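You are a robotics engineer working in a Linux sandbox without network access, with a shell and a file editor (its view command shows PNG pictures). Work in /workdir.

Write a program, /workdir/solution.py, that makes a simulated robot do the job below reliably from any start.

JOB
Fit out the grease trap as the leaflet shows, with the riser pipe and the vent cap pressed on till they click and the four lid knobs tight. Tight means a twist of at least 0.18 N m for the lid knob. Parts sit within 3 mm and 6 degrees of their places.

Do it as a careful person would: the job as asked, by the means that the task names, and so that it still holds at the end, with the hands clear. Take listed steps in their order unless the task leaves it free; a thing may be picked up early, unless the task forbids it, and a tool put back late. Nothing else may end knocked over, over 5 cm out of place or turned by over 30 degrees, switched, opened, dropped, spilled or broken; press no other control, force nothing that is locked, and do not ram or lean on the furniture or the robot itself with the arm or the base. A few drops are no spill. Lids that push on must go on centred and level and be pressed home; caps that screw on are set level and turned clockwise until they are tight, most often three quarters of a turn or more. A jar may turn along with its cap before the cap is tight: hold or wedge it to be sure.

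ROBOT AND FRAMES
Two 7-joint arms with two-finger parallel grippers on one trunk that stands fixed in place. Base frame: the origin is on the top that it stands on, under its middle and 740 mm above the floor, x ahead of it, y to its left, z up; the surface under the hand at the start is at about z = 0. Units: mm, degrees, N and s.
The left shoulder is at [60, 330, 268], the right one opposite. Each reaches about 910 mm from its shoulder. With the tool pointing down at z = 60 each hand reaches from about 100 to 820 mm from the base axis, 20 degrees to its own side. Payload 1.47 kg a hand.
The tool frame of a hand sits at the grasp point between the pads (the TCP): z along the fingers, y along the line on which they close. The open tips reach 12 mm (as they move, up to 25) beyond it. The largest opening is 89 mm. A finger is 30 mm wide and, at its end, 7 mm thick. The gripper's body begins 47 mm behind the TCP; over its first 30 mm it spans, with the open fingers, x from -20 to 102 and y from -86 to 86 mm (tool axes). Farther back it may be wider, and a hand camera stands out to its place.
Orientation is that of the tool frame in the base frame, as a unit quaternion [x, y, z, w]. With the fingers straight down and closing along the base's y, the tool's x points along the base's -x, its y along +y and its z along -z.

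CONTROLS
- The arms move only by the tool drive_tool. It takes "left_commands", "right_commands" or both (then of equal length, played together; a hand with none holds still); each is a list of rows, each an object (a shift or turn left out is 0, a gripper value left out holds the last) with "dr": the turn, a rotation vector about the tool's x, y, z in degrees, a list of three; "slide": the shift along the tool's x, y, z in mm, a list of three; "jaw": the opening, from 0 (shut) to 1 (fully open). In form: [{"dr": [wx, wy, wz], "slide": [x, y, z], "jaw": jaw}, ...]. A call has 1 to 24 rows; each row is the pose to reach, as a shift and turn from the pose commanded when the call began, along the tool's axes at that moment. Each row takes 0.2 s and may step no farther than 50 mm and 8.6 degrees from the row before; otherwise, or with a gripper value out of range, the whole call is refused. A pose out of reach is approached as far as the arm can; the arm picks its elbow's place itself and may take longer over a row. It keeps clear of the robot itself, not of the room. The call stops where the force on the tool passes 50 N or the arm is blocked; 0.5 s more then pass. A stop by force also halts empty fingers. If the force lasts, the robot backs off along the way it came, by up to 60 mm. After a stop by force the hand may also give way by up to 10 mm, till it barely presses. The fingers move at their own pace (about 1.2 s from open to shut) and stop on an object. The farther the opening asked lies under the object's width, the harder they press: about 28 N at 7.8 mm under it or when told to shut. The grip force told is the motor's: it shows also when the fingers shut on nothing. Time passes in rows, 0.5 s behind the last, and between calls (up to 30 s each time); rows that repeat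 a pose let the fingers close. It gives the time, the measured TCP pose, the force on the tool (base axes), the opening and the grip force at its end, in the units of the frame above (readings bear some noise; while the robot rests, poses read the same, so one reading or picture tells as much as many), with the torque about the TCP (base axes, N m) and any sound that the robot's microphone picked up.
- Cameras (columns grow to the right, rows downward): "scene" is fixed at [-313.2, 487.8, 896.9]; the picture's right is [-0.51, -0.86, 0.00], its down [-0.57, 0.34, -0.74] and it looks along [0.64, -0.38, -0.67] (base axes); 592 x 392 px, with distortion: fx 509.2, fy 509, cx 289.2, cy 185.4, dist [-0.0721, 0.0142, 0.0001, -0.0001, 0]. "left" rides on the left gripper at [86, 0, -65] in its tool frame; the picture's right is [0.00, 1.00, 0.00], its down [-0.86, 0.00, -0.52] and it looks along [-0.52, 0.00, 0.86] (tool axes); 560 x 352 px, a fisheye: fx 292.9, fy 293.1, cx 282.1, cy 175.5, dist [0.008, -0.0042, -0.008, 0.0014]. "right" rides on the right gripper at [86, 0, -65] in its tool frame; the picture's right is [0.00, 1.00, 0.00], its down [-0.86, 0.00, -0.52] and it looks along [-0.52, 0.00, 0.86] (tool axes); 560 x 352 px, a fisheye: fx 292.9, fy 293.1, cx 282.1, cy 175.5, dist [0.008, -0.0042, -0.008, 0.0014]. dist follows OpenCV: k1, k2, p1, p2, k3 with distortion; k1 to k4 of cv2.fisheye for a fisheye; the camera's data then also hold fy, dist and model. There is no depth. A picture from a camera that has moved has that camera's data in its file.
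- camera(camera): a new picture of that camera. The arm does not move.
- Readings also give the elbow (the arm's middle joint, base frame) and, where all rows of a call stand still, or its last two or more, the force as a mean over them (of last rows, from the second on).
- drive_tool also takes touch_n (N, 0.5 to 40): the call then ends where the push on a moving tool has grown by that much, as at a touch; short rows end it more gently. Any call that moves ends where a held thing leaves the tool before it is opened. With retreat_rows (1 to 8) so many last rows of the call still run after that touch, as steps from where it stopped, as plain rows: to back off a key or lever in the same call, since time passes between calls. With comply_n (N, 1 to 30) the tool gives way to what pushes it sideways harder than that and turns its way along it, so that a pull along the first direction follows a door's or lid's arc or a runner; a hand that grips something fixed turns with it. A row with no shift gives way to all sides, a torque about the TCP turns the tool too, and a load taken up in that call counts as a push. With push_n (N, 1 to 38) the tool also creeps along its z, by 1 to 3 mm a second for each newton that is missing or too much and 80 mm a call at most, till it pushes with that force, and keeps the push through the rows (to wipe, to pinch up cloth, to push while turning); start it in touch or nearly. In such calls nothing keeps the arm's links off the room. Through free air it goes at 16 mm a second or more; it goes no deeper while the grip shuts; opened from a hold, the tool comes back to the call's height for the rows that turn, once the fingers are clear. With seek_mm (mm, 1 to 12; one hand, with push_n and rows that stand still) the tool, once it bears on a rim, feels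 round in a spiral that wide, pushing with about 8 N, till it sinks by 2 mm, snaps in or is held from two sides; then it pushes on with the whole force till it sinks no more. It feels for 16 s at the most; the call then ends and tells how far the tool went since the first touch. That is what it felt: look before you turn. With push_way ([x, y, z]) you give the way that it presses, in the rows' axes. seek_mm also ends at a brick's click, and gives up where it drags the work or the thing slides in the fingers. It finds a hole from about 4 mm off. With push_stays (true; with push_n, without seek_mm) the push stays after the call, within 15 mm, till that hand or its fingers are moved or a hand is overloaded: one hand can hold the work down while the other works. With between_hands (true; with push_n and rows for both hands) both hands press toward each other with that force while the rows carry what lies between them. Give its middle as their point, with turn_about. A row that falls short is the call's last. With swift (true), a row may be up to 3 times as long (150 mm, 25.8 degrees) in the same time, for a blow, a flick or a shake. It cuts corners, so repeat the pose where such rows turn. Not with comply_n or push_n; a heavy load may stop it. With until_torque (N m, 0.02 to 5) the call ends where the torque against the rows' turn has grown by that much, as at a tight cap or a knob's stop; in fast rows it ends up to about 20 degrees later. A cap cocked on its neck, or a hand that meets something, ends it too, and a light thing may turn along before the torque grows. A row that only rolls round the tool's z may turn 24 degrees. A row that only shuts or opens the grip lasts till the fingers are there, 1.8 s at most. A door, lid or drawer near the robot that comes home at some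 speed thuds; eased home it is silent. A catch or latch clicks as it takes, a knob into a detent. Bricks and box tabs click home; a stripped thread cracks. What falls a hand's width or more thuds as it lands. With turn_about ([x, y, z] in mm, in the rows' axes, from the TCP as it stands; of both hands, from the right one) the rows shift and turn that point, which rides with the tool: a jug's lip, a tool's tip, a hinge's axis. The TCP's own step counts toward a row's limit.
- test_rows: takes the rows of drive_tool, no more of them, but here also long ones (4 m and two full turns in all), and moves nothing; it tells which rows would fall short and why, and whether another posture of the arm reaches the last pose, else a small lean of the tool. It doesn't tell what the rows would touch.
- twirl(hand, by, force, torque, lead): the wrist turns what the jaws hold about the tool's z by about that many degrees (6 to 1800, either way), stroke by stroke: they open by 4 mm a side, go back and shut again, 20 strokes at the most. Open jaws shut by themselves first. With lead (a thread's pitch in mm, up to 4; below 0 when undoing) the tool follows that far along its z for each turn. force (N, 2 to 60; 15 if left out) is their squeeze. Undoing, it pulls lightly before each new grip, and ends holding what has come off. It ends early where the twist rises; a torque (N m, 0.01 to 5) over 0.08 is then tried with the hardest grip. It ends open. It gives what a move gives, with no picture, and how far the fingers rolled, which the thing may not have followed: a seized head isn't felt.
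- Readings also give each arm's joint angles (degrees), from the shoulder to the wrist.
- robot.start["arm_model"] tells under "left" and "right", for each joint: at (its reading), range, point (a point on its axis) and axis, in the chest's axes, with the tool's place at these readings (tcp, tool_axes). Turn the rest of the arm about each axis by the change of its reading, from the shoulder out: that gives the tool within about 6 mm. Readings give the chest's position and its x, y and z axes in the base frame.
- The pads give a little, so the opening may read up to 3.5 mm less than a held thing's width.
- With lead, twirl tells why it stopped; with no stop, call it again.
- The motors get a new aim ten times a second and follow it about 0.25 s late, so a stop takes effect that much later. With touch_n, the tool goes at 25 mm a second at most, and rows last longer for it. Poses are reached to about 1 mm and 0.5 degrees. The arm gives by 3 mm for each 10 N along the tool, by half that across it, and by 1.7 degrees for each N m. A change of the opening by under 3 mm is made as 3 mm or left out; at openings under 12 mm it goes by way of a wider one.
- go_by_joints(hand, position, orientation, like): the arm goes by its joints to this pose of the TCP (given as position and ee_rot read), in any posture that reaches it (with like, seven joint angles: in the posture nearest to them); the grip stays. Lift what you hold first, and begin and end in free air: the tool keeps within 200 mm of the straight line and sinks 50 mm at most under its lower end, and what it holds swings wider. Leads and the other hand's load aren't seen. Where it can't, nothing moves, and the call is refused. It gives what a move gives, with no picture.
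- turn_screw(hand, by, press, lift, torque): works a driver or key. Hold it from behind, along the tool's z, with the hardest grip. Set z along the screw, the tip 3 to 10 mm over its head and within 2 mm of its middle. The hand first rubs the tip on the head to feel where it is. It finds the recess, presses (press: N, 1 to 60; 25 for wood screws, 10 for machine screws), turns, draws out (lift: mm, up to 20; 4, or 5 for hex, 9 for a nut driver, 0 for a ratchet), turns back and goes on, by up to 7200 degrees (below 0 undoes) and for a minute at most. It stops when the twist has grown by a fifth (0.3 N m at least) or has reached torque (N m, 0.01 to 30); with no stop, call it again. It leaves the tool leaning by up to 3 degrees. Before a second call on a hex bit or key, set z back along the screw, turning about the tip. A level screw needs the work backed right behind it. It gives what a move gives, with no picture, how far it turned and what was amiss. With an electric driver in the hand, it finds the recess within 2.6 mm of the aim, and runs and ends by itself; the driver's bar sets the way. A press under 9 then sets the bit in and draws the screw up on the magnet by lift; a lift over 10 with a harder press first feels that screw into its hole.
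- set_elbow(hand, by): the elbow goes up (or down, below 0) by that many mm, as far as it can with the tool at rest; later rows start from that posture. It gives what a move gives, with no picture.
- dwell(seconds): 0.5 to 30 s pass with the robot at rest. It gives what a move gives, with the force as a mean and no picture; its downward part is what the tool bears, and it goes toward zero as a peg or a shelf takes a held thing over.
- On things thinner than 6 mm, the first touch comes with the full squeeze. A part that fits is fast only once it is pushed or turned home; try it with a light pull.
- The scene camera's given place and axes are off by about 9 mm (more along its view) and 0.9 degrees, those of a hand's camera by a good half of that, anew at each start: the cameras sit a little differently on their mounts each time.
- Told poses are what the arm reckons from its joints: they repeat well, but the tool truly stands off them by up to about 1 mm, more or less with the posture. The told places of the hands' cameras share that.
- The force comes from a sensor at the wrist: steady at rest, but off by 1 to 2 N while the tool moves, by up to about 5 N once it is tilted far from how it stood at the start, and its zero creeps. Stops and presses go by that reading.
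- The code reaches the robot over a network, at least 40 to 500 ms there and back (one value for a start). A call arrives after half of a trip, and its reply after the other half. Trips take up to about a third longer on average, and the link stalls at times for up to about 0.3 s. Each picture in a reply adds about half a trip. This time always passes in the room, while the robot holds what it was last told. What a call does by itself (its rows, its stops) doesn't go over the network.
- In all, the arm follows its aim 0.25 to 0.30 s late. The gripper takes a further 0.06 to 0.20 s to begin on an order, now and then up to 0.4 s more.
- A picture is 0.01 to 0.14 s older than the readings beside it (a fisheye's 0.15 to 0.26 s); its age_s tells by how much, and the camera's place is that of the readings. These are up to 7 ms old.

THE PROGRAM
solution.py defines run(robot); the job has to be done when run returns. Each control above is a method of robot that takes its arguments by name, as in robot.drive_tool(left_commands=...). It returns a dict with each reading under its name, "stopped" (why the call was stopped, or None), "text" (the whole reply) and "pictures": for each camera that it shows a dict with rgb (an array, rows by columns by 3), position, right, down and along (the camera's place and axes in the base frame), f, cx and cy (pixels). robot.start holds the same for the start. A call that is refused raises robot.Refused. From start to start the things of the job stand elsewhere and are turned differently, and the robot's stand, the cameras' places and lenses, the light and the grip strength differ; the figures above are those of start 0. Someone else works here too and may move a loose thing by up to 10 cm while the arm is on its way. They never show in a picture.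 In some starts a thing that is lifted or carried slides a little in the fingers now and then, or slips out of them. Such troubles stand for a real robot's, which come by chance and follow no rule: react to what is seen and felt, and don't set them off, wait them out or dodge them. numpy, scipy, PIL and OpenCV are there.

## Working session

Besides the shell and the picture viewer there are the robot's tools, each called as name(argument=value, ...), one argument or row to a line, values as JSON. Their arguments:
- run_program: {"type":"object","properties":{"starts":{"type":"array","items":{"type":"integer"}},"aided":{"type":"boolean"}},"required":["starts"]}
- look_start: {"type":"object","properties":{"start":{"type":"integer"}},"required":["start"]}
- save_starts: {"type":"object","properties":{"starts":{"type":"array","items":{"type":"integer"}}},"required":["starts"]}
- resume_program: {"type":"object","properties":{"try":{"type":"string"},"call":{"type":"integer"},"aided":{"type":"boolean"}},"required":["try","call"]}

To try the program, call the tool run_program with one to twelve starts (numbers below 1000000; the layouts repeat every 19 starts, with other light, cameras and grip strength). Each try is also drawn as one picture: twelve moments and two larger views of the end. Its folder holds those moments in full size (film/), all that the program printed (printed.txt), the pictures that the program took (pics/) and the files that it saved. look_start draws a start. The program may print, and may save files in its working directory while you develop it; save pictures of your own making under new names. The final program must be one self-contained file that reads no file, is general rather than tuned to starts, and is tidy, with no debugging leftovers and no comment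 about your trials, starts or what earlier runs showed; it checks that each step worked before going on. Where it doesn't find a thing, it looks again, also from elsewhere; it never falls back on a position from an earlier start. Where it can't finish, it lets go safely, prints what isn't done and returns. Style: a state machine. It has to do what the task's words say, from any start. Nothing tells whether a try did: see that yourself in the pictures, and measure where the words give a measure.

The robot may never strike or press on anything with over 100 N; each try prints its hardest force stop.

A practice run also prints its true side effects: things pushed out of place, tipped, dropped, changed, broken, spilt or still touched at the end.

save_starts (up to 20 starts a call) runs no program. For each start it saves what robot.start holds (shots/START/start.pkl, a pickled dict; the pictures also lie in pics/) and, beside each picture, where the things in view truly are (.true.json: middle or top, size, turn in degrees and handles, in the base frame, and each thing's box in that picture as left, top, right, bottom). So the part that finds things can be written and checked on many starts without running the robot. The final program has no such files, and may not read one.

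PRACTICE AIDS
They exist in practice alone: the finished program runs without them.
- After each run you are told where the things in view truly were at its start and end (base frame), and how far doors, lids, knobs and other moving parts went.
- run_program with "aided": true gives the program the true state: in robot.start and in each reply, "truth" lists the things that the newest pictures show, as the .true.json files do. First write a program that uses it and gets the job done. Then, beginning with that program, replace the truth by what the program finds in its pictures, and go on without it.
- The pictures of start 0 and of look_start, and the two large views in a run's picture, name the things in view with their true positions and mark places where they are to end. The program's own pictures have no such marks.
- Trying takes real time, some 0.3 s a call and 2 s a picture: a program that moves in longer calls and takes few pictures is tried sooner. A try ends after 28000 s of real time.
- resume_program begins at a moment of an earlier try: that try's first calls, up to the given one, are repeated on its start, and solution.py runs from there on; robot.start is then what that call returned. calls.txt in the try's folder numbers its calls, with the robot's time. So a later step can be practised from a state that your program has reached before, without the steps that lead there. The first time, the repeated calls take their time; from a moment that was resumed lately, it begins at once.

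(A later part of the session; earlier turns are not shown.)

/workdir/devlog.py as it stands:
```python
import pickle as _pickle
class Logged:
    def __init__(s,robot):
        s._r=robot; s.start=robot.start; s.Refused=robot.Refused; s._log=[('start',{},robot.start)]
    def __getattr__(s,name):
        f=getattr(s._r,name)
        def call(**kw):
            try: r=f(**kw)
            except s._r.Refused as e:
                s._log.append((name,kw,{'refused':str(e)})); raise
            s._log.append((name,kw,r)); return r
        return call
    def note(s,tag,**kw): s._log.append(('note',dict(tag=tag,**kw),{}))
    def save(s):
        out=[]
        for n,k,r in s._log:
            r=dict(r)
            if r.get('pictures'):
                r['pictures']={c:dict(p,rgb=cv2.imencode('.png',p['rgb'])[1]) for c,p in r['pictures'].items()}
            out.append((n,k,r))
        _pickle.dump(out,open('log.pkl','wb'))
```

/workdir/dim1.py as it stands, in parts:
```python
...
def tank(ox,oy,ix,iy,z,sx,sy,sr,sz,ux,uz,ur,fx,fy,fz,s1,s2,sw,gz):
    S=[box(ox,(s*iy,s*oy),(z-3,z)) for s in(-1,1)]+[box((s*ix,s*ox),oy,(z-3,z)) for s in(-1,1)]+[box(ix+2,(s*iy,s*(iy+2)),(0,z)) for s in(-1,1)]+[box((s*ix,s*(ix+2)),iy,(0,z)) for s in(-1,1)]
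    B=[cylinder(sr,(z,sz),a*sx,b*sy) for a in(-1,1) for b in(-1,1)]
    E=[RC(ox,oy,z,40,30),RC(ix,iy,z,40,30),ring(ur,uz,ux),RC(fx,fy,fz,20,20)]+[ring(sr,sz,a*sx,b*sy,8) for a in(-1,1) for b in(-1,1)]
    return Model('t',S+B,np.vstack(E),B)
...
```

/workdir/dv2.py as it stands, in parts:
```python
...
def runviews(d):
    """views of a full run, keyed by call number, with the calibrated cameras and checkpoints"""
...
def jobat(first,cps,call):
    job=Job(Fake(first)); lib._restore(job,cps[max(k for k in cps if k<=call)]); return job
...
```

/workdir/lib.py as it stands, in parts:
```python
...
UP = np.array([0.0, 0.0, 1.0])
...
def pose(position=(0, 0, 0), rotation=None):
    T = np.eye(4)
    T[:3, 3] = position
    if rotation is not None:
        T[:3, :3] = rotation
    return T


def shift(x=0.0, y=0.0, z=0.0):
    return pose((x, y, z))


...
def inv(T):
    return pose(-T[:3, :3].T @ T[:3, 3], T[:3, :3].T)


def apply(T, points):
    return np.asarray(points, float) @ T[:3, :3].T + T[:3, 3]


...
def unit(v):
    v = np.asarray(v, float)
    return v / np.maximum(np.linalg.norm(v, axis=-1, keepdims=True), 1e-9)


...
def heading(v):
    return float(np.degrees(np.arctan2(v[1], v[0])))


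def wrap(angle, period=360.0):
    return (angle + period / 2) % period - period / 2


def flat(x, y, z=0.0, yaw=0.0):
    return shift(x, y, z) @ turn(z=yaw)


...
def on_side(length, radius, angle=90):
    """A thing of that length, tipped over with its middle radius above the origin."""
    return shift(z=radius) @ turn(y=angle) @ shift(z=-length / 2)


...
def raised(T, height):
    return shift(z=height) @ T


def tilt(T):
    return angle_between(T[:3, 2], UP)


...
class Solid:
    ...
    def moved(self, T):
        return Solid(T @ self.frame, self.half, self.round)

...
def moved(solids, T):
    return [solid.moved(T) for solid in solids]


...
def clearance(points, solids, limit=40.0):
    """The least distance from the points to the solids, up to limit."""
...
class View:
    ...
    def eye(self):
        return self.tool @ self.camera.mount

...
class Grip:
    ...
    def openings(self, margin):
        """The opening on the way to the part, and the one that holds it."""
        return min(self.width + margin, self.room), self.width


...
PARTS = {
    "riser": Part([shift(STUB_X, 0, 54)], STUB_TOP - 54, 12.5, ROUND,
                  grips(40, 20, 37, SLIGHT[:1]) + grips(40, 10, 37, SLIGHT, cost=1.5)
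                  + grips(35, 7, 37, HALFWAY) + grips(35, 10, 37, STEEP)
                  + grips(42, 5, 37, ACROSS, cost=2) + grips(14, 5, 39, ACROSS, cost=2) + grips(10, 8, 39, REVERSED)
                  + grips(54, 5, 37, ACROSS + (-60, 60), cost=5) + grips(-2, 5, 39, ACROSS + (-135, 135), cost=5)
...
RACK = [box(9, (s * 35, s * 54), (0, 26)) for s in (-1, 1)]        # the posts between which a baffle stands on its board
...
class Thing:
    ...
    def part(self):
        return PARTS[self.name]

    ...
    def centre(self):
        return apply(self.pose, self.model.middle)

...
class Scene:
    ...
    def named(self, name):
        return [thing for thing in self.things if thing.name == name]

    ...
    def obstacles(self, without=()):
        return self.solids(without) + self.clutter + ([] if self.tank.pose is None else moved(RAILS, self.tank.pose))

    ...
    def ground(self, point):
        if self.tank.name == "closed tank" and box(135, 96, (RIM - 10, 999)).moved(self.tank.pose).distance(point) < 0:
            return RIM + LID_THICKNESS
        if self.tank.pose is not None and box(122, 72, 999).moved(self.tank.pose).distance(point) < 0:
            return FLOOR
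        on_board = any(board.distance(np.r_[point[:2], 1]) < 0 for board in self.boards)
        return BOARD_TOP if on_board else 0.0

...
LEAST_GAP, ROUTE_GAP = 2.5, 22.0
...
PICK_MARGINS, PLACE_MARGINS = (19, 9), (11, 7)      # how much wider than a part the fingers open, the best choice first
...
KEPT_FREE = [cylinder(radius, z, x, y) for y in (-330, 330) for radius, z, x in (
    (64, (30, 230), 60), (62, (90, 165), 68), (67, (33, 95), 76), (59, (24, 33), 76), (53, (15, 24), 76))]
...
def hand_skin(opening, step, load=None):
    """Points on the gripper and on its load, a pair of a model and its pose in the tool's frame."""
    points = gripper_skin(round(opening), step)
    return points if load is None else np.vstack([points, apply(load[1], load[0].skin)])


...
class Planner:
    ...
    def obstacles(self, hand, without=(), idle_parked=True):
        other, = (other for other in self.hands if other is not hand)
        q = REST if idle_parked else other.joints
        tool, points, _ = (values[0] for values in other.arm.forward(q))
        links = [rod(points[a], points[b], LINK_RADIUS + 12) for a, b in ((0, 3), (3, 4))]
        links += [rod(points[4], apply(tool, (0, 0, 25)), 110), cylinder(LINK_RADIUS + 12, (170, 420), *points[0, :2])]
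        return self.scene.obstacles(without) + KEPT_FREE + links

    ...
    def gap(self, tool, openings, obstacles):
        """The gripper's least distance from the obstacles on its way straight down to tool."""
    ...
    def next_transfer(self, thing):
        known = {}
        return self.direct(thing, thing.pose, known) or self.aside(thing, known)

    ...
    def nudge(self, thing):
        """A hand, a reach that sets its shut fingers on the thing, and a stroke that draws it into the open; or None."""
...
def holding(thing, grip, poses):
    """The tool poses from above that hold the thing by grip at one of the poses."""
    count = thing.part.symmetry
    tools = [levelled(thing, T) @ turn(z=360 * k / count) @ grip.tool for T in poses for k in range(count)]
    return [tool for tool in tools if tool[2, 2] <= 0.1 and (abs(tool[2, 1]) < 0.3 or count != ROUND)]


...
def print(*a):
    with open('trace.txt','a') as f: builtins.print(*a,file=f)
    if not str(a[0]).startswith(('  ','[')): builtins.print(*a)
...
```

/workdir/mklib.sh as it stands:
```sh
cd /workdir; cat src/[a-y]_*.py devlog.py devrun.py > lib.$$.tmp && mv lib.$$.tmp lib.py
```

```bash
cd /workdir && sh mklib.sh && head -30 runs/054_start232/trace.txt | cut -c1-200; cat > k5.py <<'E'
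from dv2 import *
V,cps,R,first=runviews('runs/054_start232')
ks=[k for k in sorted(cps) if cps[k]['state']=='PLAN']
print(ks[:3])
job=jobat(first,cps,ks[0]); th=job.thing; sc=job.scene
print(th.name,th.centre,th.pose.round(2))
T=sc.tank.pose
for t in sc.things:
    if t.pose is not None: print(t.name,apply(inv(T),t.centre).round(), apply(inv(T),t.pose[:3,3]).round())
th.pose=shift(395-th.centre[0],-125-th.centre[1])@th.pose
t0=time.time(); p=job.planner.next_transfer(th); print(p,time.time()-t0)
n=job.planner.nudge(th); print(n and (n[0].name,n[2].round(),n[1].tool.round(2)),time.time()-t0)
sc.named('basket')[0].pose=None
n=job.planner.nudge(th); print(n and (n[0].name,n[2].round(),n[1].tool.round(2)),time.time()-t0)
E
python3 k5.py
```

```text
[0 t0 cpu1] SURVEY 
   53 stock tank (0.49, 0.62) at [ 285.4 -209.9   67. ] t0.0 err [0.4 0.1 0. ] true t0 dyaw 179.9
   53 way tank (-9.0, (9.0)) at [ 285.4 -209.9   67. ] t0.0 err [0.4 0.1 0. ] true t0 dyaw -0.1
   53 stock lid (0.62, 0.7) at [ 275.7 -532.9   36.6] t0.2 err [ 0.7  0.1 -1.4] true t0 dyaw 179.6
   53 way lid (-11.8, (11.8)) at [ 275.7 -532.9   36.6] t0.2 err [ 0.7  0.1 -1.4] true t0 dyaw -0.4
   53 stock leaflet (0.24, 0.5) at [ 561.  -212.6  131.7] t0.0 err [ 1.   0.4 -1.3] true t0 dyaw -89.6
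   53 stock inlet baffle (0.42, 0.56) at [346.7 194.2  59. ] t0.0 err [-0.3 -0.8  0. ] true t0 dyaw -0.0
   53 stock outlet baffle (0.5, 0.61) at [357.1 146.3  57. ] t0.0 err [ 0.1  0.3 -0. ] true t0 dyaw 0.1
   53 stock basket (0.4, 0.63) at [380.5  59.2  58.5] t0.0 err [ 0.5  0.2 -0.5] true t0 dyaw -0.1
   53 stock riser (0.4, 0.52) at [418.  -73.9  19.3] t90.0 err [0.  0.1 0.3] true t92
   53 way riser (5.3, (5.3)) at [418.  -73.9  19.3] t90.0 err [0.  0.1 0.3] true t92
   53 stock knob (0.45, 0.62) at [ 75.5 228.6  10. ] t0.0 err [0.5 0.6 0. ] true t0
   53 stock knob (0.45, 0.64) at [  36.8 -116.1   10. ] t0.0 err [ 0.8 -0.1  0. ] true t0
   53 stock knob (0.39, 0.7) at [233.2 279.2  10. ] t0.0 err [0.2 0.2 0. ] true t0
   53 stock knob (0.34, 0.69) at [210. -37.  18.] t0.0 err [0. 0. 0.] true t0
   53 stock cap (0.69, 0.81) at [242.6  93.5  17.2] t0.0 err [ 0.6  0.5 -0.8] true t0
[53 t110 cpu64] CHOOSE 
[53 t110 cpu64] LOCATE riser
   60 inspect riser [(0.36, 0.47), (0.08, 0.14), (0.27, 0.47)] at [417.4 -73.9  19.3] t90.0 err [-0.6  0.1  0.3] true t92
   60 way riser (3.0, (7.0)) at [417.4 -73.9  19.3] t90.0 err [-0.6  0.1  0.3] true t92
[60 t158 cpu66] PLAN riser
   plan riser right lean -105 w 39 cost 20.1 (6.1 1.6) op 48 50 spot [518. 132.  20.] tilt 89
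[60 t158 cpu82] PICK riser
   65 refit riser (0.48, 1.0, 0.6) at [417.2 -73.6  19.3] t90.0 err [-0.8  0.4  0.3] true t92
   65 way riser (2.0, (6.0)) at [417.2 -73.6  19.3] t90.0 err [-0.8  0.4  0.3] true t92
   68 gripped right 39.9 
[70 t203 cpu82] SET_DOWN riser
Setback in SET_DOWN: the right hand was stopped on its way: stopped (right hand): the held thing left the tool; the commanded pose is now the measured one
[71 t206 cpu82] RECOVER riser
Setback in RECOVER: the riser slipped out of the fingers
[87, 116]
riser [358.08 107.72  27.3 ] [[  0.     0.18   0.98 332.49]
 [  0.    -0.98   0.18 103.13]
 [  1.     0.    -0.    27.3 ]
 [  0.     0.     0.     1.  ]]
tank [ 0.  0. 67.] [0. 0. 0.]
lid [323.  -9.  37.] [323.  -9.  17.]
leaflet [  2. 276. 132.] [  3. 179.   0.]
inlet baffle [-404.   61.   59.] [-404.   61.    8.]
outlet baffle [-356.   71.   57.] [-356.   71.    8.]
basket [-269.   95.   58.] [-269.   95.    8.]
riser [-318.   72.   27.] [-313.   47.   27.]
knob [-438. -210.   10.] [-438. -210.   -0.]
knob [ -94. -249.   10.] [ -94. -249.   -0.]
knob [-489.  -53.   10.] [-489.  -53.   -0.]
knob [-173.  -76.   18.] [-173.  -76.    8.]
cap [-303.  -43.   17.] [-303.  -43.    8.]
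Transfer(thing=Thing(model=Model(name='riser', solids=[Solid(frame=array([[ 1.,  0.,  0.,  0.],
       [ 0.,  1.,  0.,  0.],
       [ 0.,  0.,  1., 34.],
       [ 0.,  0.,  0.,  1.]]), half=array([18.7, 18.7, 18. ]), round=True), Solid(frame=array([[1., 0., 0., 0.],
       [0., 1., 0., 0.],
       [0., 0., 1., 8.],
       [0., 0., 0., 1.]]), half=array([19.7, 19.7,  8. ]), round=True)], edges=array([[ 18.7 ,   0.  ,  52.  ,  -0.  ,   1.  ,   0.  ],
       [ 18.34,   3.65,  52.  ,  -0.2 ,   0.98,   0.  ],
       [ 17.28,   7.16,  52.  ,  -0.38,   0.92,   0.  ],
       [ 15.55,  10.39,  52.  ,  -0.56,   0.83,   0.  ],
       [ 13.22,  13.22,  52.  ,  -0.71,   0.71,   0.  ],
       [ 10.39,  15.55,  52.  ,  -0.83,   0.56,   0.  ],
       [  7.16,  17.28,  52.  ,  -0.92,   0.38,   0.  ],
       [  3.65,  18.34,  52.  ,  -0.98,   0.2 ,   0.  ],
       [  0.  ,  18.7 ,  52.  ,  -1.  ,   0.  ,   0.  ],
       [ -3.65,  18.34,  52.  ,  -0.98,  -0.2 ,   0.  ],
       [ -7.16,  17.28,  52.  ,  -0.92,  -0.38,   0.  ],
       [-10.39,  15.55,  52.  ,  -0.83,  -0.56,   0.  ],
       [-13.22,  13.22,  52.  ,  -0.71,  -0.71,   0.  ],
       [-15.55,  10.39,  52.  ,  -0.56,  -0.83,   0.  ],
       [-17.28,   7.16,  52.  ,  -0.38,  -0.92,   0.  ],
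       [-18.34,   3.65,  52.  ,  -0.2 ,  -0.98,   0.  ],
       [-18.7 ,   0.  ,  52.  ,  -0.  ,  -1.  ,   0.  ],
       [-18.34,  -3.65,  52.  ,   0.2 ,  -0.98,   0.  ],
       [-17.28,  -7.16,  52.  ,   0.38,  -0.92,   0.  ],
       [-15.55, -10.39,  52.  ,   0.56,  -0.83,   0.  ],
       [-13.22, -13.22,  52.  ,   0.71,  -0.71,   0.  ],
       [-10.39, -15.55,  52.  ,   0.83,  -0.56,   0.  ],
       [ -7.16, -17.28,  52.  ,   0.92,  -0.38,   0.  ],
       [ -3.65, -18.34,  52.  ,   0.98,  -0.2 ,   0.  ],
       [ -0.  , -18.7 ,  52.  ,   1.  ,  -0.  ,   0.  ],
       [  3.65, -18.34,  52.  ,   0.98,   0.2 ,   0.  ],
       [  7.16, -17.28,  52.  ,   0.92,   0.38,   0.  ],
       [ 10.39, -15.55,  52.  ,   0.83,   0.56,   0.  ],
       [ 13.22, -13.22,  52.  ,   0.71,   0.71,   0.  ],
       [ 15.55, -10.39,  52.  ,   0.56,   0.83,   0.  ],
       [ 17.28,  -7.16,  52.  ,   0.38,   0.92,   0.  ],
       [ 18.34,  -3.65,  52.  ,   0.2 ,   0.98,   0.  ],
       [ 15.  ,   0.  ,  52.  ,  -0.  ,   1.  ,   0.  ],
       [ 14.71,   2.93,  52.  ,  -0.2 ,   0.98,   0.  ],
       [ 13.86,   5.74,  52.  ,  -0.38,   0.92,   0.  ],
       [ 12.47,   8.33,  52.  ,  -0.56,   0.83,   0.  ],
       [ 10.61,  10.61,  52.  ,  -0.71,   0.71,   0.  ],
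       [  8.33,  12.47,  52.  ,  -0.83,   0.56,   0.  ],
       [  5.74,  13.86,  52.  ,  -0.92,   0.38,   0.  ],
       [  2.93,  14.71,  52.  ,  -0.98,   0.2 ,   0.  ],
       [  0.  ,  15.  ,  52.  ,  -1.  ,   0.  ,   0.  ],
       [ -2.93,  14.71,  52.  ,  -0.98,  -0.2 ,   0.  ],
       [ -5.74,  13.86,  52.  ,  -0.92,  -0.38,   0.  ],
       [ -8.33,  12.47,  52.  ,  -0.83,  -0.56,   0.  ],
       [-10.61,  10.61,  52.  ,  -0.71,  -0.71,   0.  ],
       [-12.47,   8.33,  52.  ,  -0.56,  -0.83,   0.  ],
       [-13.86,   5.74,  52.  ,  -0.38,  -0.92,   0.  ],
       [-14.71,   2.93,  52.  ,  -0.2 ,  -0.98,   0.  ],
       [-15.  ,   0.  ,  52.  ,  -0.  ,  -1.  ,   0.  ],
       [-14.71,  -2.93,  52.  ,   0.2 ,  -0.98,   0.  ],
       [-13.86,  -5.74,  52.  ,   0.38,  -0.92,   0.  ],
       [-12.47,  -8.33,  52.  ,   0.56,  -0.83,   0.  ],
       [-10.61, -10.61,  52.  ,   0.71,  -0.71,   0.  ],
       [ -8.33, -12.47,  52.  ,   0.83,  -0.56,   0.  ],
       [ -5.74, -13.86,  52.  ,   0.92,  -0.38,   0.  ],
       [ -2.93, -14.71,  52.  ,   0.98,  -0.2 ,   0.  ],
       [ -0.  , -15.  ,  52.  ,   1.  ,  -0.  ,   0.  ],
       [  2.93, -14.71,  52.  ,   0.98,   0.2 ,   0.  ],
       [  5.74, -13.86,  52.  ,   0.92,   0.38,   0.  ],
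       [  8.33, -12.47,  52.  ,   0.83,   0.56,   0.  ],
       [ 10.61, -10.61,  52.  ,   0.71,   0.71,   0.  ],
       [ 12.47,  -8.33,  52.  ,   0.56,   0.83,   0.  ],
       [ 13.86,  -5.74,  52.  ,   0.38,   0.92,   0.  ],
       [ 14.71,  -2.93,  52.  ,   0.2 ,   0.98,   0.  ],
       [ 19.7 ,   0.  ,   0.  ,  -0.  ,   1.  ,   0.  ],
       [ 19.32,   3.84,   0.  ,  -0.2 ,   0.98,   0.  ],
       [ 18.2 ,   7.54,   0.  ,  -0.38,   0.92,   0.  ],
       [ 16.38,  10.94,   0.  ,  -0.56,   0.83,   0.  ],
       [ 13.93,  13.93,   0.  ,  -0.71,   0.71,   0.  ],
       [ 10.94,  16.38,   0.  ,  -0.83,   0.56,   0.  ],
       [  7.54,  18.2 ,   0.  ,  -0.92,   0.38,   0.  ],
       [  3.84,  19.32,   0.  ,  -0.98,   0.2 ,   0.  ],
       [  0.  ,  19.7 ,   0.  ,  -1.  ,   0.  ,   0.  ],
       [ -3.84,  19.32,   0.  ,  -0.98,  -0.2 ,   0.  ],
       [ -7.54,  18.2 ,   0.  ,  -0.92,  -0.38,   0.  ],
       [-10.94,  16.38,   0.  ,  -0.83,  -0.56,   0.  ],
       [-13.93,  13.93,   0.  ,  -0.71,  -0.71,   0.  ],
       [-16.38,  10.94,   0.  ,  -0.56,  -0.83,   0.  ],
       [-18.2 ,   7.54,   0.  ,  -0.38,  -0.92,   0.  ],
       [-19.32,   3.84,   0.  ,  -0.2 ,  -0.98,   0.  ],
       [-19.7 ,   0.  ,   0.  ,  -0.  ,  -1.  ,   0.  ],
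       [-19.32,  -3.84,   0.  ,   0.2 ,  -0.98,   0.  ],
       [-18.2 ,  -7.54,   0.  ,   0.38,  -0.92,   0.  ],
       [-16.38, -10.94,   0.  ,   0.56,  -0.83,   0.  ],
       [-13.93, -13.93,   0.  ,   0.71,  -0.71,   0.  ],
       [-10.94, -16.38,   0.  ,   0.83,  -0.56,   0.  ],
       [ -7.54, -18.2 ,   0.  ,   0.92,  -0.38,   0.  ],
       [ -3.84, -19.32,   0.  ,   0.98,  -0.2 ,   0.  ],
       [ -0.  , -19.7 ,   0.  ,   1.  ,  -0.  ,   0.  ],
       [  3.84, -19.32,   0.  ,   0.98,   0.2 ,   0.  ],
       [  7.54, -18.2 ,   0.  ,   0.92,   0.38,   0.  ],
       [ 10.94, -16.38,   0.  ,   0.83,   0.56,   0.  ],
       [ 13.93, -13.93,   0.  ,   0.71,   0.71,   0.  ],
       [ 16.38, -10.94,   0.  ,   0.56,   0.83,   0.  ],
       [ 18.2 ,  -7.54,   0.  ,   0.38,   0.92,   0.  ],
       [ 19.32,  -3.84,   0.  ,   0.2 ,   0.98,   0.  ],
       [ 15.5 ,   0.  ,   0.  ,  -0.  ,   1.  ,   0.  ],
       [ 15.2 ,   3.02,   0.  ,  -0.2 ,   0.98,   0.  ],
       [ 14.32,   5.93,   0.  ,  -0.38,   0.92,   0.  ],
       [ 12.89,   8.61,   0.  ,  -0.56,   0.83,   0.  ],
       [ 10.96,  10.96,   0.  ,  -0.71,   0.71,   0.  ],
       [  8.61,  12.89,   0.  ,  -0.83,   0.56,   0.  ],
       [  5.93,  14.32,   0.  ,  -0.92,   0.38,   0.  ],
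       [  3.02,  15.2 ,   0.  ,  -0.98,   0.2 ,   0.  ],
       [  0.  ,  15.5 ,   0.  ,  -1.  ,   0.  ,   0.  ],
       [ -3.02,  15.2 ,   0.  ,  -0.98,  -0.2 ,   0.  ],
       [ -5.93,  14.32,   0.  ,  -0.92,  -0.38,   0.  ],
       [ -8.61,  12.89,   0.  ,  -0.83,  -0.56,   0.  ],
       [-10.96,  10.96,   0.  ,  -0.71,  -0.71,   0.  ],
       [-12.89,   8.61,   0.  ,  -0.56,  -0.83,   0.  ],
       [-14.32,   5.93,   0.  ,  -0.38,  -0.92,   0.  ],
       [-15.2 ,   3.02,   0.  ,  -0.2 ,  -0.98,   0.  ],
       [-15.5 ,   0.  ,   0.  ,  -0.  ,  -1.  ,   0.  ],
       [-15.2 ,  -3.02,   0.  ,   0.2 ,  -0.98,   0.  ],
       [-14.32,  -5.93,   0.  ,   0.38,  -0.92,   0.  ],
       [-12.89,  -8.61,   0.  ,   0.56,  -0.83,   0.  ],
       [-10.96, -10.96,   0.  ,   0.71,  -0.71,   0.  ],
       [ -8.61, -12.89,   0.  ,   0.83,  -0.56,   0.  ],
       [ -5.93, -14.32,   0.  ,   0.92,  -0.38,   0.  ],
       [ -3.02, -15.2 ,   0.  ,   0.98,  -0.2 ,   0.  ],
       [ -0.  , -15.5 ,   0.  ,   1.  ,  -0.  ,   0.  ],
       [  3.02, -15.2 ,   0.  ,   0.98,   0.2 ,   0.  ],
       [  5.93, -14.32,   0.  ,   0.92,   0.38,   0.  ],
       [  8.61, -12.89,   0.  ,   0.83,   0.56,   0.  ],
       [ 10.96, -10.96,   0.  ,   0.71,   0.71,   0.  ],
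       [ 12.89,  -8.61,   0.  ,   0.56,   0.83,   0.  ],
       [ 14.32,  -5.93,   0.  ,   0.38,   0.92,   0.  ],
       [ 15.2 ,  -3.02,   0.  ,   0.2 ,   0.98,   0.  ]]), barrels=[Solid(frame=array([[ 1.,  0.,  0.,  0.],
       [ 0.,  1.,  0.,  0.],
       [ 0.,  0.,  1., 34.],
       [ 0.,  0.,  0.,  1.]]), half=array([18.7, 18.7, 18. ]), round=True), Solid(frame=array([[1., 0., 0., 0.],
       [0., 1., 0., 0.],
       [0., 0., 1., 8.],
       [0., 0., 0., 1.]]), half=array([19.7, 19.7,  8. ]), round=True)], marks=[], painted=None), pose=array([[   0.  ,    0.18,    0.98,  369.41],
       [   0.  ,   -0.98,    0.18, -129.59],
       [   1.  ,    0.  ,   -0.  ,   27.3 ],
       [   0.  ,    0.  ,    0.  ,    1.  ]]), seat=None, done=False, certainty=np.float64(1.6131649017333984), lost=False), hand=<lib.Hand object at 0x7f172cc7cc20>, grip=Grip(tool=array([[ -0.26,   0.  ,   0.97, -18.63],
       [  0.  ,   1.  ,   0.  ,   0.  ],
       [ -0.97,   0.  ,  -0.26,  46.99],
       [  0.  ,   0.  ,   0.  ,   1.  ]]), width=37, lean=75, cost=9.5, room=88.9), pick=Reach(tool=array([[  -0.95,   -0.18,   -0.25,  415.66],
       [  -0.17,    0.98,   -0.05, -121.3 ],
       [   0.26,    0.  ,   -0.97,   45.93],
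       [   0.  ,    0.  ,    0.  ,    1.  ]]), above=array([[  -0.95,   -0.18,   -0.25,  415.66],
       [  -0.17,    0.98,   -0.05, -121.3 ],
       [   0.26,    0.  ,   -0.97,  223.33],
       [   0.  ,    0.  ,    0.  ,    1.  ]]), posture=array([  46.67,   27.6 ,    0.  ,   80.07,   12.68,   80.89, -126.1 ]), opening=56, cost=np.float64(2.7317053070633657)), place=Reach(tool=array([[  0.97,  -0.  ,   0.26, 247.01],
       [ -0.  ,  -1.  ,  -0.  ,  24.  ],
       [  0.26,   0.  ,  -0.97,  46.33],
       [  0.  ,   0.  ,   0.  ,   1.  ]]), above=array([[  0.97,  -0.  ,   0.26, 247.01],
       [ -0.  ,  -1.  ,  -0.  ,  24.  ],
       [  0.26,   0.  ,  -0.97, 223.33],
       [  0.  ,   0.  ,   0.  ,   1.  ]]), posture=array([ 65.96, -26.27,   0.  , 145.13, -16.56,  56.04,  74.66]), opening=48, cost=np.float64(1.827377794721284)), seat=None, release=0.0) 10.450811386108398
('left', array([ 49., -16.,  -0.]), array([[  -1.  ,    0.  ,    0.  ,  409.3 ],
       [   0.  ,    1.  ,    0.  , -116.34],
       [  -0.  ,    0.  ,   -1.  ,   72.54],
       [   0.  ,    0.  ,    0.  ,    1.  ]])) 11.468640804290771
('left', array([ 49., -16.,  -0.]), array([[  -1.  ,    0.  ,    0.  ,  409.3 ],
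       [   0.  ,    1.  ,    0.  , -116.34],
       [  -0.  ,    0.  ,   -1.  ,   72.54],
       [   0.  ,    0.  ,    0.  ,    1.  ]])) 12.48202657699585
```

```bash
cd /workdir && sed -n 1,140p src/b_shapes.py; sed -n 60,104p src/a_geom.py
```

```text
# ---------------------------------------------------------------------------
# Solids, for hiding and for keeping clear
# ---------------------------------------------------------------------------

@dataclass
class Solid:
    """A box, or a cylinder about its z."""
    frame: np.ndarray
    half: np.ndarray
    round: bool = False

    def moved(self, T):
        return Solid(T @ self.frame, self.half, self.round)

    @cached_property
    def bounds(self):
        """Its ranges along the axes."""
        extent = np.abs(self.frame[:3, :3]) @ self.half
        return np.column_stack([self.frame[:3, 3] - extent, self.frame[:3, 3] + extent]).tolist()

    def distance(self, points):
        x, y, z = np.moveaxis(np.abs((points - self.frame[:3, 3]) @ self.frame[:3, :3]), -1, 0)
        across = [np.hypot(x, y) - self.half[0]] if self.round else [x - self.half[0], y - self.half[1]]
        d = np.array([*across, z - self.half[2]])
        return np.sqrt((np.maximum(d, 0) ** 2).sum(axis=0)) + np.minimum(d.max(axis=0), 0)

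    def hides(self, points, eye, grow=0.0):
        """Which of the points this solid, made larger by grow, hides from eye."""
        origin = (eye - self.frame[:3, 3]) @ self.frame[:3, :3]
        way = (points - eye) @ self.frame[:3, :3] + 1e-9
        half = np.maximum(self.half + grow, 0.2)
        a, b = (-half - origin) / way, (half - origin) / way
        enter, leave = np.minimum(a, b).max(axis=-1), np.maximum(a, b).min(axis=-1)
        if self.round:
            square = way[..., 0] ** 2 + way[..., 1] ** 2
            middle = -(way[..., :2] @ origin[:2]) / square
            reach = np.sqrt(np.maximum(middle ** 2 - (origin[:2] @ origin[:2] - half[0] ** 2) / square, 0))
            enter, leave = np.maximum(enter, middle - reach), np.minimum(leave, middle + reach)
        return np.maximum(enter, 0) < np.minimum(leave, 1)

    def skin(self, step):
        """Points on the surface, about step apart."""
        ticks = [np.linspace(-h, h, int(np.ceil(2 * h / step)) + 1) for h in self.half]
        p = np.stack(np.meshgrid(*ticks, indexing="ij"), axis=-1).reshape(-1, 3)
        p = p[np.any(np.abs(p) > self.half - 1e-6, axis=1)]
        if self.round:
            p[:, :2] = unit(p[:, :2]) * np.abs(p[:, :2]).max(axis=1, keepdims=True)
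        return apply(self.frame, p)


def box(x, y, z):
    """A box from its ranges; a single number n stands for -n to n."""
    low, high = np.array([(-r, r) if np.isscalar(r) else sorted(r) for r in (x, y, z)], float).T
    return Solid(pose((low + high) / 2), (high - low) / 2)


def cylinder(radius, z, x=0.0, y=0.0):
    return Solid(shift(x, y, (z[0] + z[1]) / 2), np.array([radius, radius, (z[1] - z[0]) / 2]), True)


def rod(a, b, radius):
    a, b = np.array(a, float), np.array(b, float)
    axis = Rotation.align_vectors([b - a], [UP])[0].as_matrix()
    return Solid(pose((a + b) / 2, axis), np.array([radius, radius, np.linalg.norm(b - a) / 2]), True)


def moved(solids, T):
    return [solid.moved(T) for solid in solids]


def skin(solids, step):
    return np.concatenate([solid.skin(step) for solid in solids])


def clearance(points, solids, limit=40.0):
    """The least distance from the points to the solids, up to limit."""
    points = points.reshape(-1, 3)
    columns = points.T.copy()
    spread = np.column_stack([columns.min(axis=1), columns.max(axis=1)]).tolist()
    least = limit
    for solid in solids:
        if all(low - least < last and high + least > first for (low, high), (first, last) in zip(solid.bounds, spread)):
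            low, high = np.array(solid.bounds).T[..., None]
            near = points[np.all((columns > low - least) & (columns < high + least), axis=0)]
            if len(near):
                least = min(least, float(solid.distance(near).min()))
    return least


# ---------------------------------------------------------------------------
# Edges, as rows of a point and the edge's direction there
# ---------------------------------------------------------------------------

def line(a, b, step=4.0):
    a, b = np.array(a, float), np.array(b, float)
    count = max(2, int(np.linalg.norm(b - a) / step))
    share = (np.arange(count)[:, None] + 0.5) / count
    return np.hstack([a + share * (b - a), np.tile(unit(b - a), (count, 1))])


def rectangle(x, y, z, step=4.0):
    corners = [(-x, -y, z), (x, -y, z), (x, y, z), (-x, y, z)]
    return np.vstack([line(corners[i - 1], corners[i], step) for i in range(4)])


def ring(radius, z, x=0.0, y=0.0, count=32):
    a = np.linspace(0, 2 * np.pi, count, endpoint=False)
    return np.column_stack([x + radius * np.cos(a), y + radius * np.sin(a), z + 0 * a, -np.sin(a), np.cos(a), 0 * a])


def wireframe(solid, step=3.0):
    edges = []
    for axis in range(3):
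        for signs in itertools.product((-1, 1), repeat=2):
            ends = [np.insert(signs, axis, end) * solid.half for end in (-1, 1)]
            edges.append(line(*apply(solid.frame, ends), step))
    return np.vstack(edges)


def flanks(solid, eye, step=2.0):
    """The two straight outlines of a cylinder as seen from eye."""
    local = apply(inv(solid.frame), eye)
    radius, length = solid.half[0], solid.half[2]
    spread = np.arccos(min(1.0, radius / max(np.hypot(*local[:2]), 1e-6)))
    edges = []
    for a in np.arctan2(local[1], local[0]) + np.array([-spread, spread]):
        ends = [(radius * np.cos(a), radius * np.sin(a), z) for z in (-length, length)]
        edges.append(line(*apply(solid.frame, ends), step))
    return np.vstack(edges)


# ---------------------------------------------------------------------------
# The gripper, in its tool frame
# ---------------------------------------------------------------------------

FULL_OPENING = 88.9
NOMINAL_MOUNT = shift(86, 0, -65) @ turn(y=-31.2) @ turn(z=90)


def ramp(value, low, high):
    return np.clip((value - low) / (high - low), 0, 1)


def heading(v):
    return float(np.degrees(np.arctan2(v[1], v[0])))


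def wrap(angle, period=360.0):
    return (angle + period / 2) % period - period / 2


def flat(x, y, z=0.0, yaw=0.0):
    return shift(x, y, z) @ turn(z=yaw)


def tool_pose(position, yaw, pitch=0.0):
    """Fingers down, the camera looking toward yaw; pitch swings the fingers that way too."""
    return pose(position) @ turn(z=yaw) @ turn(y=180 - pitch)


def on_side(length, radius, angle=90):
    """A thing of that length, tipped over with its middle radius above the origin."""
    return shift(z=radius) @ turn(y=angle) @ shift(z=-length / 2)


def upside_down(length):
    return on_side(length, length / 2, 180)


def turned(T, count, span=360):
    return [turn(z=span * k / count) @ T for k in range(count)]


def raised(T, height):
    return shift(z=height) @ T


def tilt(T):
    return angle_between(T[:3, 2], UP)


def bearing(T):
    return wrap(heading(T[:3, 1]) - 90)
```

```bash
cd /workdir && cat > k6.py <<'E'
from dv2 import *
V,cps,R,first=runviews('runs/054_start232')
job=jobat(first,cps,60); th=job.thing; sc=job.scene; pl=job.planner
th.pose=shift(395-th.centre[0],-125-th.centre[1])@th.pose
def ways(tool):
    level=unit(np.cross(UP,tool[:3,1]))
    for length in (35,70,105,140):
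        for d in (level,-level,-tool[:3,2]): yield length*d
def inroad(thing,tool,grip,obst):
    op=grip.openings(PICK_MARGINS[-1])
    pts=apply(tool,np.vstack([hand_skin(o,8) for o in op]))
    is_tip=(pts-tool[:3,3])@tool[:3,2]>-20
    tips, body = (min(part[:, 2].min(), clearance(part, sc.boards, 30)) for part in (pts[is_tip], pts[~is_tip]))
    g=min(clearance(pts,obst,20),3*tips-1.5,body-4)
    if g<LEAST_GAP: return None
    co=np.vstack([apply(tool,hand_skin(op[0],12)),apply(thing.pose,thing.model.skin)+3*UP])
    for w in ways(tool):
        path=[w*s for s in np.linspace(0,1,int(np.linalg.norm(w)/12)+2)]+[w+z*UP for z in (25,55,95,140)]
        gg=clearance(np.array([co+p for p in path]),obst,g)
        if gg>LEAST_GAP: return w,gg,g
    return 'static',g
if __name__=='__main__':
  for nobasket in (0,1):
    if nobasket: sc.named('basket')[0].pose=None
    obst=sc.obstacles([th])+KEPT_FREE
    for grip in th.part.grips:
        for tool in holding(th,grip,[th.pose]):
            r=inroad(th,tool,grip,obst)
            if r: print(nobasket,grip.lean,grip.width,round(180-tilt(tool)),round(tool[2,0],2),round(tool[2,1],2),r)
    n=pl.nudge(th); print(n and (n[0].name,n[2].round(),n[1].tool.round(2).tolist()))
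E
python3 k6.py | cut -c1-220 | head -50
```

```text
0 90 52 15 0.26 -0.0 (array([ 9.02, -0.81, 33.81]), 3.302938576333315, 3.3317274418390896)
None
1 90 52 15 0.26 -0.0 (array([ 9.02, -0.81, 33.81]), 3.302938576333315, 3.3317274418390896)
None
```

```bash
cd /workdir && cat > k7.py <<'E'
from k6 import *
import sys
name=sys.argv[1]; N=int(sys.argv[2]); rng=np.random.default_rng(1)
for t in sc.things:
    if t.name in PARTS and t.name!='lid': t.pose=None
th=sc.named(name.split('_')[0])[0]; T=sc.tank.pose
rows=[]
while len(rows)<N:
    x,y=rng.uniform(-215,215),rng.uniform(-165,165)
    if abs(x)<125 and abs(y)<75: continue
    att=on_side(52,19.7) if name=='riser' else np.eye(4)
    P=T@flat(x,y,0,rng.uniform(0,360))@att
    c=apply(P,th.model.middle); P=raised(P,sc.ground(c))
    obst=sc.obstacles([th])
    if clearance(apply(P,th.model.skin),obst)<12: continue
    if clearance(apply(P,th.model.skin),sc.boards)<-1: continue
    th.pose=P; obst=obst+KEPT_FREE
    A=any(pl.gap(tool,g.openings(PICK_MARGINS[-1]),obst)>LEAST_GAP for g in th.part.grips for tool in holding(th,g,[P]))
    B=C=S=None
    if not A:
        rs=[inroad(th,tool,g,obst) for g in th.part.grips for tool in holding(th,g,[P])]
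        C=max([r[1] for r in rs if r and not isinstance(r[0],str)],default=0); S=any(rs)
        B=bool(pl.nudge(th))
        print(name,round(x),round(y),'yaw',round(wrap(heading((inv(T)@P)[:3,2]),180)),'nudge',B,'slide %.1f'%C,'static',S,flush=True)
    rows.append((A,B,C))
print(name,'grip',sum(r[0] for r in rows),'else nudge',sum(bool(r[1]) for r in rows),'else slide',sum(bool(r[2]) and not r[1] for r in rows),'of',N)
E
export OMP_NUM_THREADS=1; (timeout 500 python3 k7.py riser 120 > s1.txt 2>&1 &) ; timeout 500 python3 k7.py knob 120 > s2.txt 2>&1; sleep 20; cat s1.txt s2.txt
```

```text
riser -165 41 yaw -80 nudge True slide 9.4 static True
riser 49 138 yaw 14 nudge True slide 0.0 static False
riser -30 121 yaw 48 nudge True slide 0.0 static False
riser 48 -154 yaw 67 nudge True slide 0.0 static False
riser -145 -157 yaw 24 nudge True slide 0.0 static False
riser 32 -122 yaw 78 nudge True slide 0.0 static False
riser 130 128 yaw -34 nudge True slide 0.0 static False
riser -19 129 yaw -29 nudge True slide 0.0 static False
riser -59 126 yaw 75 nudge True slide 0.0 static True
riser 98 -122 yaw -62 nudge False slide 0.0 static False
riser 27 134 yaw -50 nudge True slide 5.2 static True
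riser 10 117 yaw -24 nudge True slide 3.5 static True
riser -107 -128 yaw -23 nudge True slide 2.8 static True
riser 81 120 yaw -39 nudge True slide 7.1 static True
riser 108 -118 yaw 34 nudge False slide 0.0 static False
riser 84 -122 yaw 62 nudge False slide 0.0 static False
riser -49 126 yaw -60 nudge True slide 0.0 static False
riser 134 -120 yaw -13 nudge False slide 0.0 static False
riser 28 144 yaw 7 nudge True slide 0.0 static False
riser -111 129 yaw 28 nudge True slide 0.0 static False
riser 67 137 yaw -52 nudge True slide 0.0 static False
riser -152 -143 yaw 65 nudge True slide 0.0 static False
riser 46 124 yaw -37 nudge True slide 5.8 static True
riser 72 117 yaw 26 nudge True slide 2.6 static True
riser -145 -131 yaw -53 nudge True slide 4.0 static True
riser grip 95 else nudge 21 else slide 0 of 120
knob 5 149 yaw 0 nudge False slide 0.0 static False
knob -165 41 yaw 0 nudge True slide 7.3 static True
knob 109 -116 yaw 0 nudge False slide 0.0 static False
knob 130 -102 yaw 0 nudge True slide 0.0 static False
knob 153 119 yaw 0 nudge True slide 0.0 static False
knob 82 -106 yaw 0 nudge False slide 0.0 static False
knob -169 44 yaw 0 nudge True slide 5.3 static True
knob -160 -41 yaw 0 nudge True slide 0.0 static False
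knob 37 112 yaw 0 nudge False slide 5.8 static True
knob -158 2 yaw 0 nudge False slide 8.7 static True
knob 100 -103 yaw 0 nudge False slide 0.0 static False
knob -115 113 yaw 0 nudge True slide 3.8 static True
knob -45 146 yaw 0 nudge True slide 0.0 static False
knob 155 77 yaw 0 nudge True slide 5.0 static True
knob 48 -154 yaw 0 nudge True slide 0.0 static False
knob -140 -102 yaw 0 nudge True slide 3.5 static True
knob -21 151 yaw 0 nudge True slide 0.0 static False
knob 46 -154 yaw 0 nudge True slide 0.0 static True
knob 80 -113 yaw 0 nudge False slide 0.0 static False
knob 165 -61 yaw 0 nudge True slide 0.0 static False
knob -158 -37 yaw 0 nudge True slide 0.0 static False
knob -166 -11 yaw 0 nudge False slide 0.0 static False
knob 141 103 yaw 0 nudge True slide 5.3 static True
knob 71 -112 yaw 0 nudge False slide 0.0 static False
knob 82 110 yaw 0 nudge False slide 5.2 static True
knob -86 104 yaw 0 nudge False slide 4.0 static True
knob 49 -152 yaw 0 nudge True slide 0.0 static False
knob 14 -113 yaw 0 nudge True slide 6.0 static True
knob 32 -122 yaw 0 nudge True slide 3.5 static True
```

```bash
cd /workdir && for d in runs/04[5-9]_* runs/05[02]_*; do [ -f $d/trace.txt ] || continue; n=$(grep -c "no hand can take" $d/trace.txt); [ $n -ge 3 ] && echo "$d $n $(grep -B1 'no hand can take' $d/trace.txt | grep PLAN | grep '^\[' | sed 's/ t[0-9]* cpu[0-9]*\] PLAN//; s/\[//' | awk '{k=$2$3; if(k!=p){printf "| %s: ",k; p=k}; printf "%s ",$1}')"; done; cat k3.py; cat s2.txt | tail -1
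```

```text
runs/045_start133 27 | riser: 91 99 107 115 123 131 139 147 155 | outletbaffle: 229 235 241 247 253 259 265 271 277 | basket: 337 343 349 355 361 367 373 379 385 
runs/045_start136 7 | inletbaffle: 352 358 364 370 376 382 388 
runs/045_start139 18 | riser: 95 102 109 116 123 131 138 145 151 | basket: 632 638 644 650 656 662 668 674 680 
runs/045_start141 5 | outletbaffle: 345 369 387 405 423 
runs/047_start162 6 | knob: 480 486 492 498 504 510 
runs/047_start163 9 | cap: 354 360 366 372 378 384 390 396 402 
runs/047_start166 8 | knob: 196 202 224 245 266 287 308 329 
runs/047_start167 17 | knob: 399 405 411 417 423 429 435 441 | cap: 478 486 494 502 508 514 520 528 534 
runs/048_start173 9 | outletbaffle: 186 194 202 210 218 226 234 242 250 
runs/048_start174 9 | outletbaffle: 225 231 237 243 249 255 261 267 273 
runs/048_start178 4 | outletbaffle: 342 348 354 360 
runs/048_start182 9 | outletbaffle: 127 133 139 145 151 157 163 169 175 
runs/050_start199 8 | knob: 501 516 531 546 561 576 591 606 
runs/050_start201 9 | outletbaffle: 363 378 393 408 423 438 453 468 483 
runs/050_start204 29 | riser: 89 104 119 134 149 164 179 194 209 | outletbaffle: 326 341 356 371 386 401 416 431 446 | cap: 975 1048 1121 
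runs/050_start206 5 | knob: 711 733 742 824 1389 
runs/052_start209 9 | outletbaffle: 797 812 827 842 857 872 887 902 917 
runs/052_start211 15 | riser: 95 110 125 140 155 170 185 200 215 | outletbaffle: 455 470 485 500 515 530 
runs/052_start217 9 | riser: 89 104 119 134 149 164 179 194 209 
runs/052_start220 9 | outletbaffle: 260 280 295 310 325 340 355 370 385 
runs/052_start222 13 | outletbaffle: 1003 1018 1033 1048 1063 1078 1093 1108 1123 | cap: 1447 1487 1499 1511 
runs/052_start223 9 | outletbaffle: 287 302 317 332 347 362 377 392 407 
runs/052_start226 9 | outletbaffle: 956 999 1014 1029 1044 1059 1074 1089 1104 
runs/052_start227 5 | knob: 519 538 550 576 702 
import sys,re,glob
if sys.argv[1]=='old':
    import lib_old; sys.modules['lib']=lib_old
from dv2 import *
res={}
for d in sorted(glob.glob('runs/047*')+glob.glob('runs/050*')):
    V,cps,R,first=runviews(d); prev=0
    for l in open(d+'/trace.txt'):
        m=re.match(r'\s*\[?(\d+) (\w+) (\w+)',l)
        if not m: continue
        c=int(m[1])
        if m[2]=='inspect' and m[3] in('knob','cap') and c>prev:
            ks=[k for k in V if prev<k<=c]
            p=re.search(r'at \[([^\]]+)\].*err \[([^\]]+)\] true t([\d.]+)',l)
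            if len(ks)==2 and p and np.linalg.norm(np.array(p[2].split(),float))<15:
                job=jobat(first,cps,c-1); th=job.thing
                if th.name==m[3]:
                    true=np.array(p[1].split(),float)-np.array(p[2].split(),float)
                    th.pose=pose(true-th.model.middle+(3,-2,0)); th.lost=False
                    T=job.eyes.find_in(th,[V[k] for k in ks],40)
                    res[d[5:],c,th.name]=(float(p[3]),None if T is None else (round(tilt(T)),round(float(np.linalg.norm(apply(T,th.model.middle)-true)),1)))
        prev=c
pickle.dump(res,open('k3_%s.pkl'%sys.argv[1],'wb'))
print(sys.argv[1],len(res),'bad:',[(k,v) for k,v in res.items() if v[1] is None or abs(v[1][0]-v[0])>20 or v[1][1]>4])
knob 32 -122 yaw 0 nudge True slide 3.5 static True
```

```bash
cd /workdir && cat > k8.py <<'E'
from dv2 import *
import sys
CASES="045_start133:99 045_start133:235 045_start133:343 045_start136:358 045_start139:102 045_start139:638 045_start141:369 047_start162:486 047_start163:360 047_start166:224 047_start167:405 047_start167:486 048_start173:194 048_start174:231 048_start178:348 048_start182:133 050_start199:516 050_start201:378 050_start204:104 050_start204:341 050_start204:1048 052_start209:812 052_start211:110 052_start211:470 052_start217:104 052_start220:280 052_start222:1018 052_start222:1487 052_start223:302 052_start226:999 054_start232:60".split()
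def load(case):
    d,c=case.split(':'); c=int(c)
    first=pickle.load(open('runs/'+d+'/first.pkl','rb')); cps={k:pickle.loads(v) for k,v in pickle.load(open('runs/'+d+'/cps.pkl','rb')).items()}
    job=jobat(first,cps,c); th=job.thing
    if len(job.scene.racks)==2: job.scene.racks=[p for r in job.scene.racks for p in moved(RACK,r.frame@shift(z=-12.5))]
    if d=='054_start232': th.pose=shift(395-th.centre[0],-125-th.centre[1])@th.pose
    return job
def inroad(sc,thing,tool,grip,obst):
    op=grip.openings(PICK_MARGINS[-1])
    pts=apply(tool,np.vstack([hand_skin(o,8) for o in op]))
    is_tip=(pts-tool[:3,3])@tool[:3,2]>-20
    tips, body = (min(part[:, 2].min(), clearance(part, sc.boards, 30)) for part in (pts[is_tip], pts[~is_tip]))
    g=min(clearance(pts,obst,20),3*tips-1.5,body-4)
    if g<LEAST_GAP: return []
    co=apply(tool,hand_skin(op[0],12)); ld=apply(thing.pose,thing.model.skin)+3*UP
    level=unit(np.cross(UP,tool[:3,1])); out=['static']
    for length in (0,35,70,105):
        for kind,d in (('lev',level),('lev',-level),('z',-tool[:3,2]))[:3 if length else 1]:
            w=length*d
            path=[w*s for s in np.linspace(0,1,int(length/12)+2)]+[w+z*UP for z in range(12,150,12)]
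            gg=clearance(np.array([co+p for p in path]),obst,g)
            if gg>LEAST_GAP: out.append('%s%d%s'%(kind,length,'' if clearance(np.array([ld+p for p in path[1:]]),obst,g)>0 else '!'))
    return out
if __name__=='__main__':
  k=int(sys.argv[1])
  for case in CASES[k::2]:
    job=load(case); th=job.thing; sc=job.scene; obst=sc.obstacles([th])+KEPT_FREE
    rs=set(r for g in th.part.grips for tool in holding(th,g,[th.pose]) for r in inroad(sc,th,tool,g,obst))
    print(case,th.name,apply(inv(sc.tank.pose),th.centre).round(),'t%d'%tilt(th.pose),sorted(rs),flush=True)
E
export OMP_NUM_THREADS=1; (python3 k8.py 0 > s1.txt 2>&1 &) ; python3 k8.py 1 > s2.txt 2>&1; sleep 5; cat s1.txt s2.txt | sort | cut -c1-200
```

```text
                                                                                                        ~~~~^^^^^^^^^^^^^^^^^^^^^^^^^^^
                                                                                                        ~~~~^^^^^^^^^^^^^^^^^^^^^^^^^^^
    first=pickle.load(open('runs/'+d+'/first.pkl','rb')); cps={k:pickle.loads(v) for k,v in pickle.load(open('runs/'+d+'/cps.pkl','rb')).items()}
    first=pickle.load(open('runs/'+d+'/first.pkl','rb')); cps={k:pickle.loads(v) for k,v in pickle.load(open('runs/'+d+'/cps.pkl','rb')).items()}
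    job=load(case); th=job.thing; sc=job.scene; obst=sc.obstacles([th])+KEPT_FREE
    job=load(case); th=job.thing; sc=job.scene; obst=sc.obstacles([th])+KEPT_FREE
  File "/workdir/k8.py", line 30, in <module>
  File "/workdir/k8.py", line 30, in <module>
  File "/workdir/k8.py", line 6, in load
  File "/workdir/k8.py", line 6, in load
FileNotFoundError: [Errno 2] No such file or directory: 'runs/045_start133/cps.pkl'
FileNotFoundError: [Errno 2] No such file or directory: 'runs/045_start133/cps.pkl'
Traceback (most recent call last):
Traceback (most recent call last):
```

```bash
cd /workdir && sed -i "s|^def load(case):|CASES=[c for c in CASES if os.path.exists('runs/'+c.split(':')[0]+'/cps.pkl')]\ndef load(case):|" k8.py; export OMP_NUM_THREADS=1; (python3 k8.py 0 > s1.txt 2>&1 &) ; python3 k8.py 1 > s2.txt 2>&1; sleep 5; cat s1.txt s2.txt | sort | cut -c1-200
```

```text
047_start162:486 knob [-37. -98.  14.] t79 []
047_start163:360 cap [-72.  93.  10.] t180 []
047_start166:224 knob [ 11. -81.  47.] t113 []
047_start167:405 knob [ 30. -79.  16.] t112 []
047_start167:486 cap [ 51. 132.  10.] t180 []
048_start173:194 outlet baffle [-32. 122.   4.] t87 []
048_start174:231 outlet baffle [-43. 137.   4.] t88 []
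048_start178:348 outlet baffle [ 9.  0. 15.] t87 []
048_start182:133 outlet baffle [-135.  123.   42.] t128 []
050_start199:516 knob [-139.   36.   14.] t95 []
050_start201:378 outlet baffle [13. 16. 58.] t88 []
050_start204:104 riser [-145.  -43.   19.] t89 []
050_start204:1048 cap [-305.  -48.   17.] t0 ['lev0', 'lev105', 'lev105!', 'lev35', 'lev70', 'lev70!', 'static', 'z105', 'z35', 'z70']
050_start204:341 outlet baffle [ 60. -45.  79.] t110 []
052_start209:812 outlet baffle [10. -0. 32.] t90 []
052_start211:110 riser [-150.  -22.   19.] t89 []
052_start211:470 outlet baffle [ 9.  0. 17.] t89 []
052_start217:104 riser [-145.    1.   20.] t94 []
052_start220:280 outlet baffle [-20. 127.   4.] t87 []
052_start222:1018 outlet baffle [ 28. -10.  45.] t90 []
052_start222:1487 cap [-58. -94.   9.] t180 []
052_start223:302 outlet baffle [ -1. 126.   4.] t87 []
052_start226:999 outlet baffle [22. 11. 44.] t90 []
054_start232:60 riser [-85. 110.  19.] t89 ['static', 'z105', 'z35', 'z70']
```

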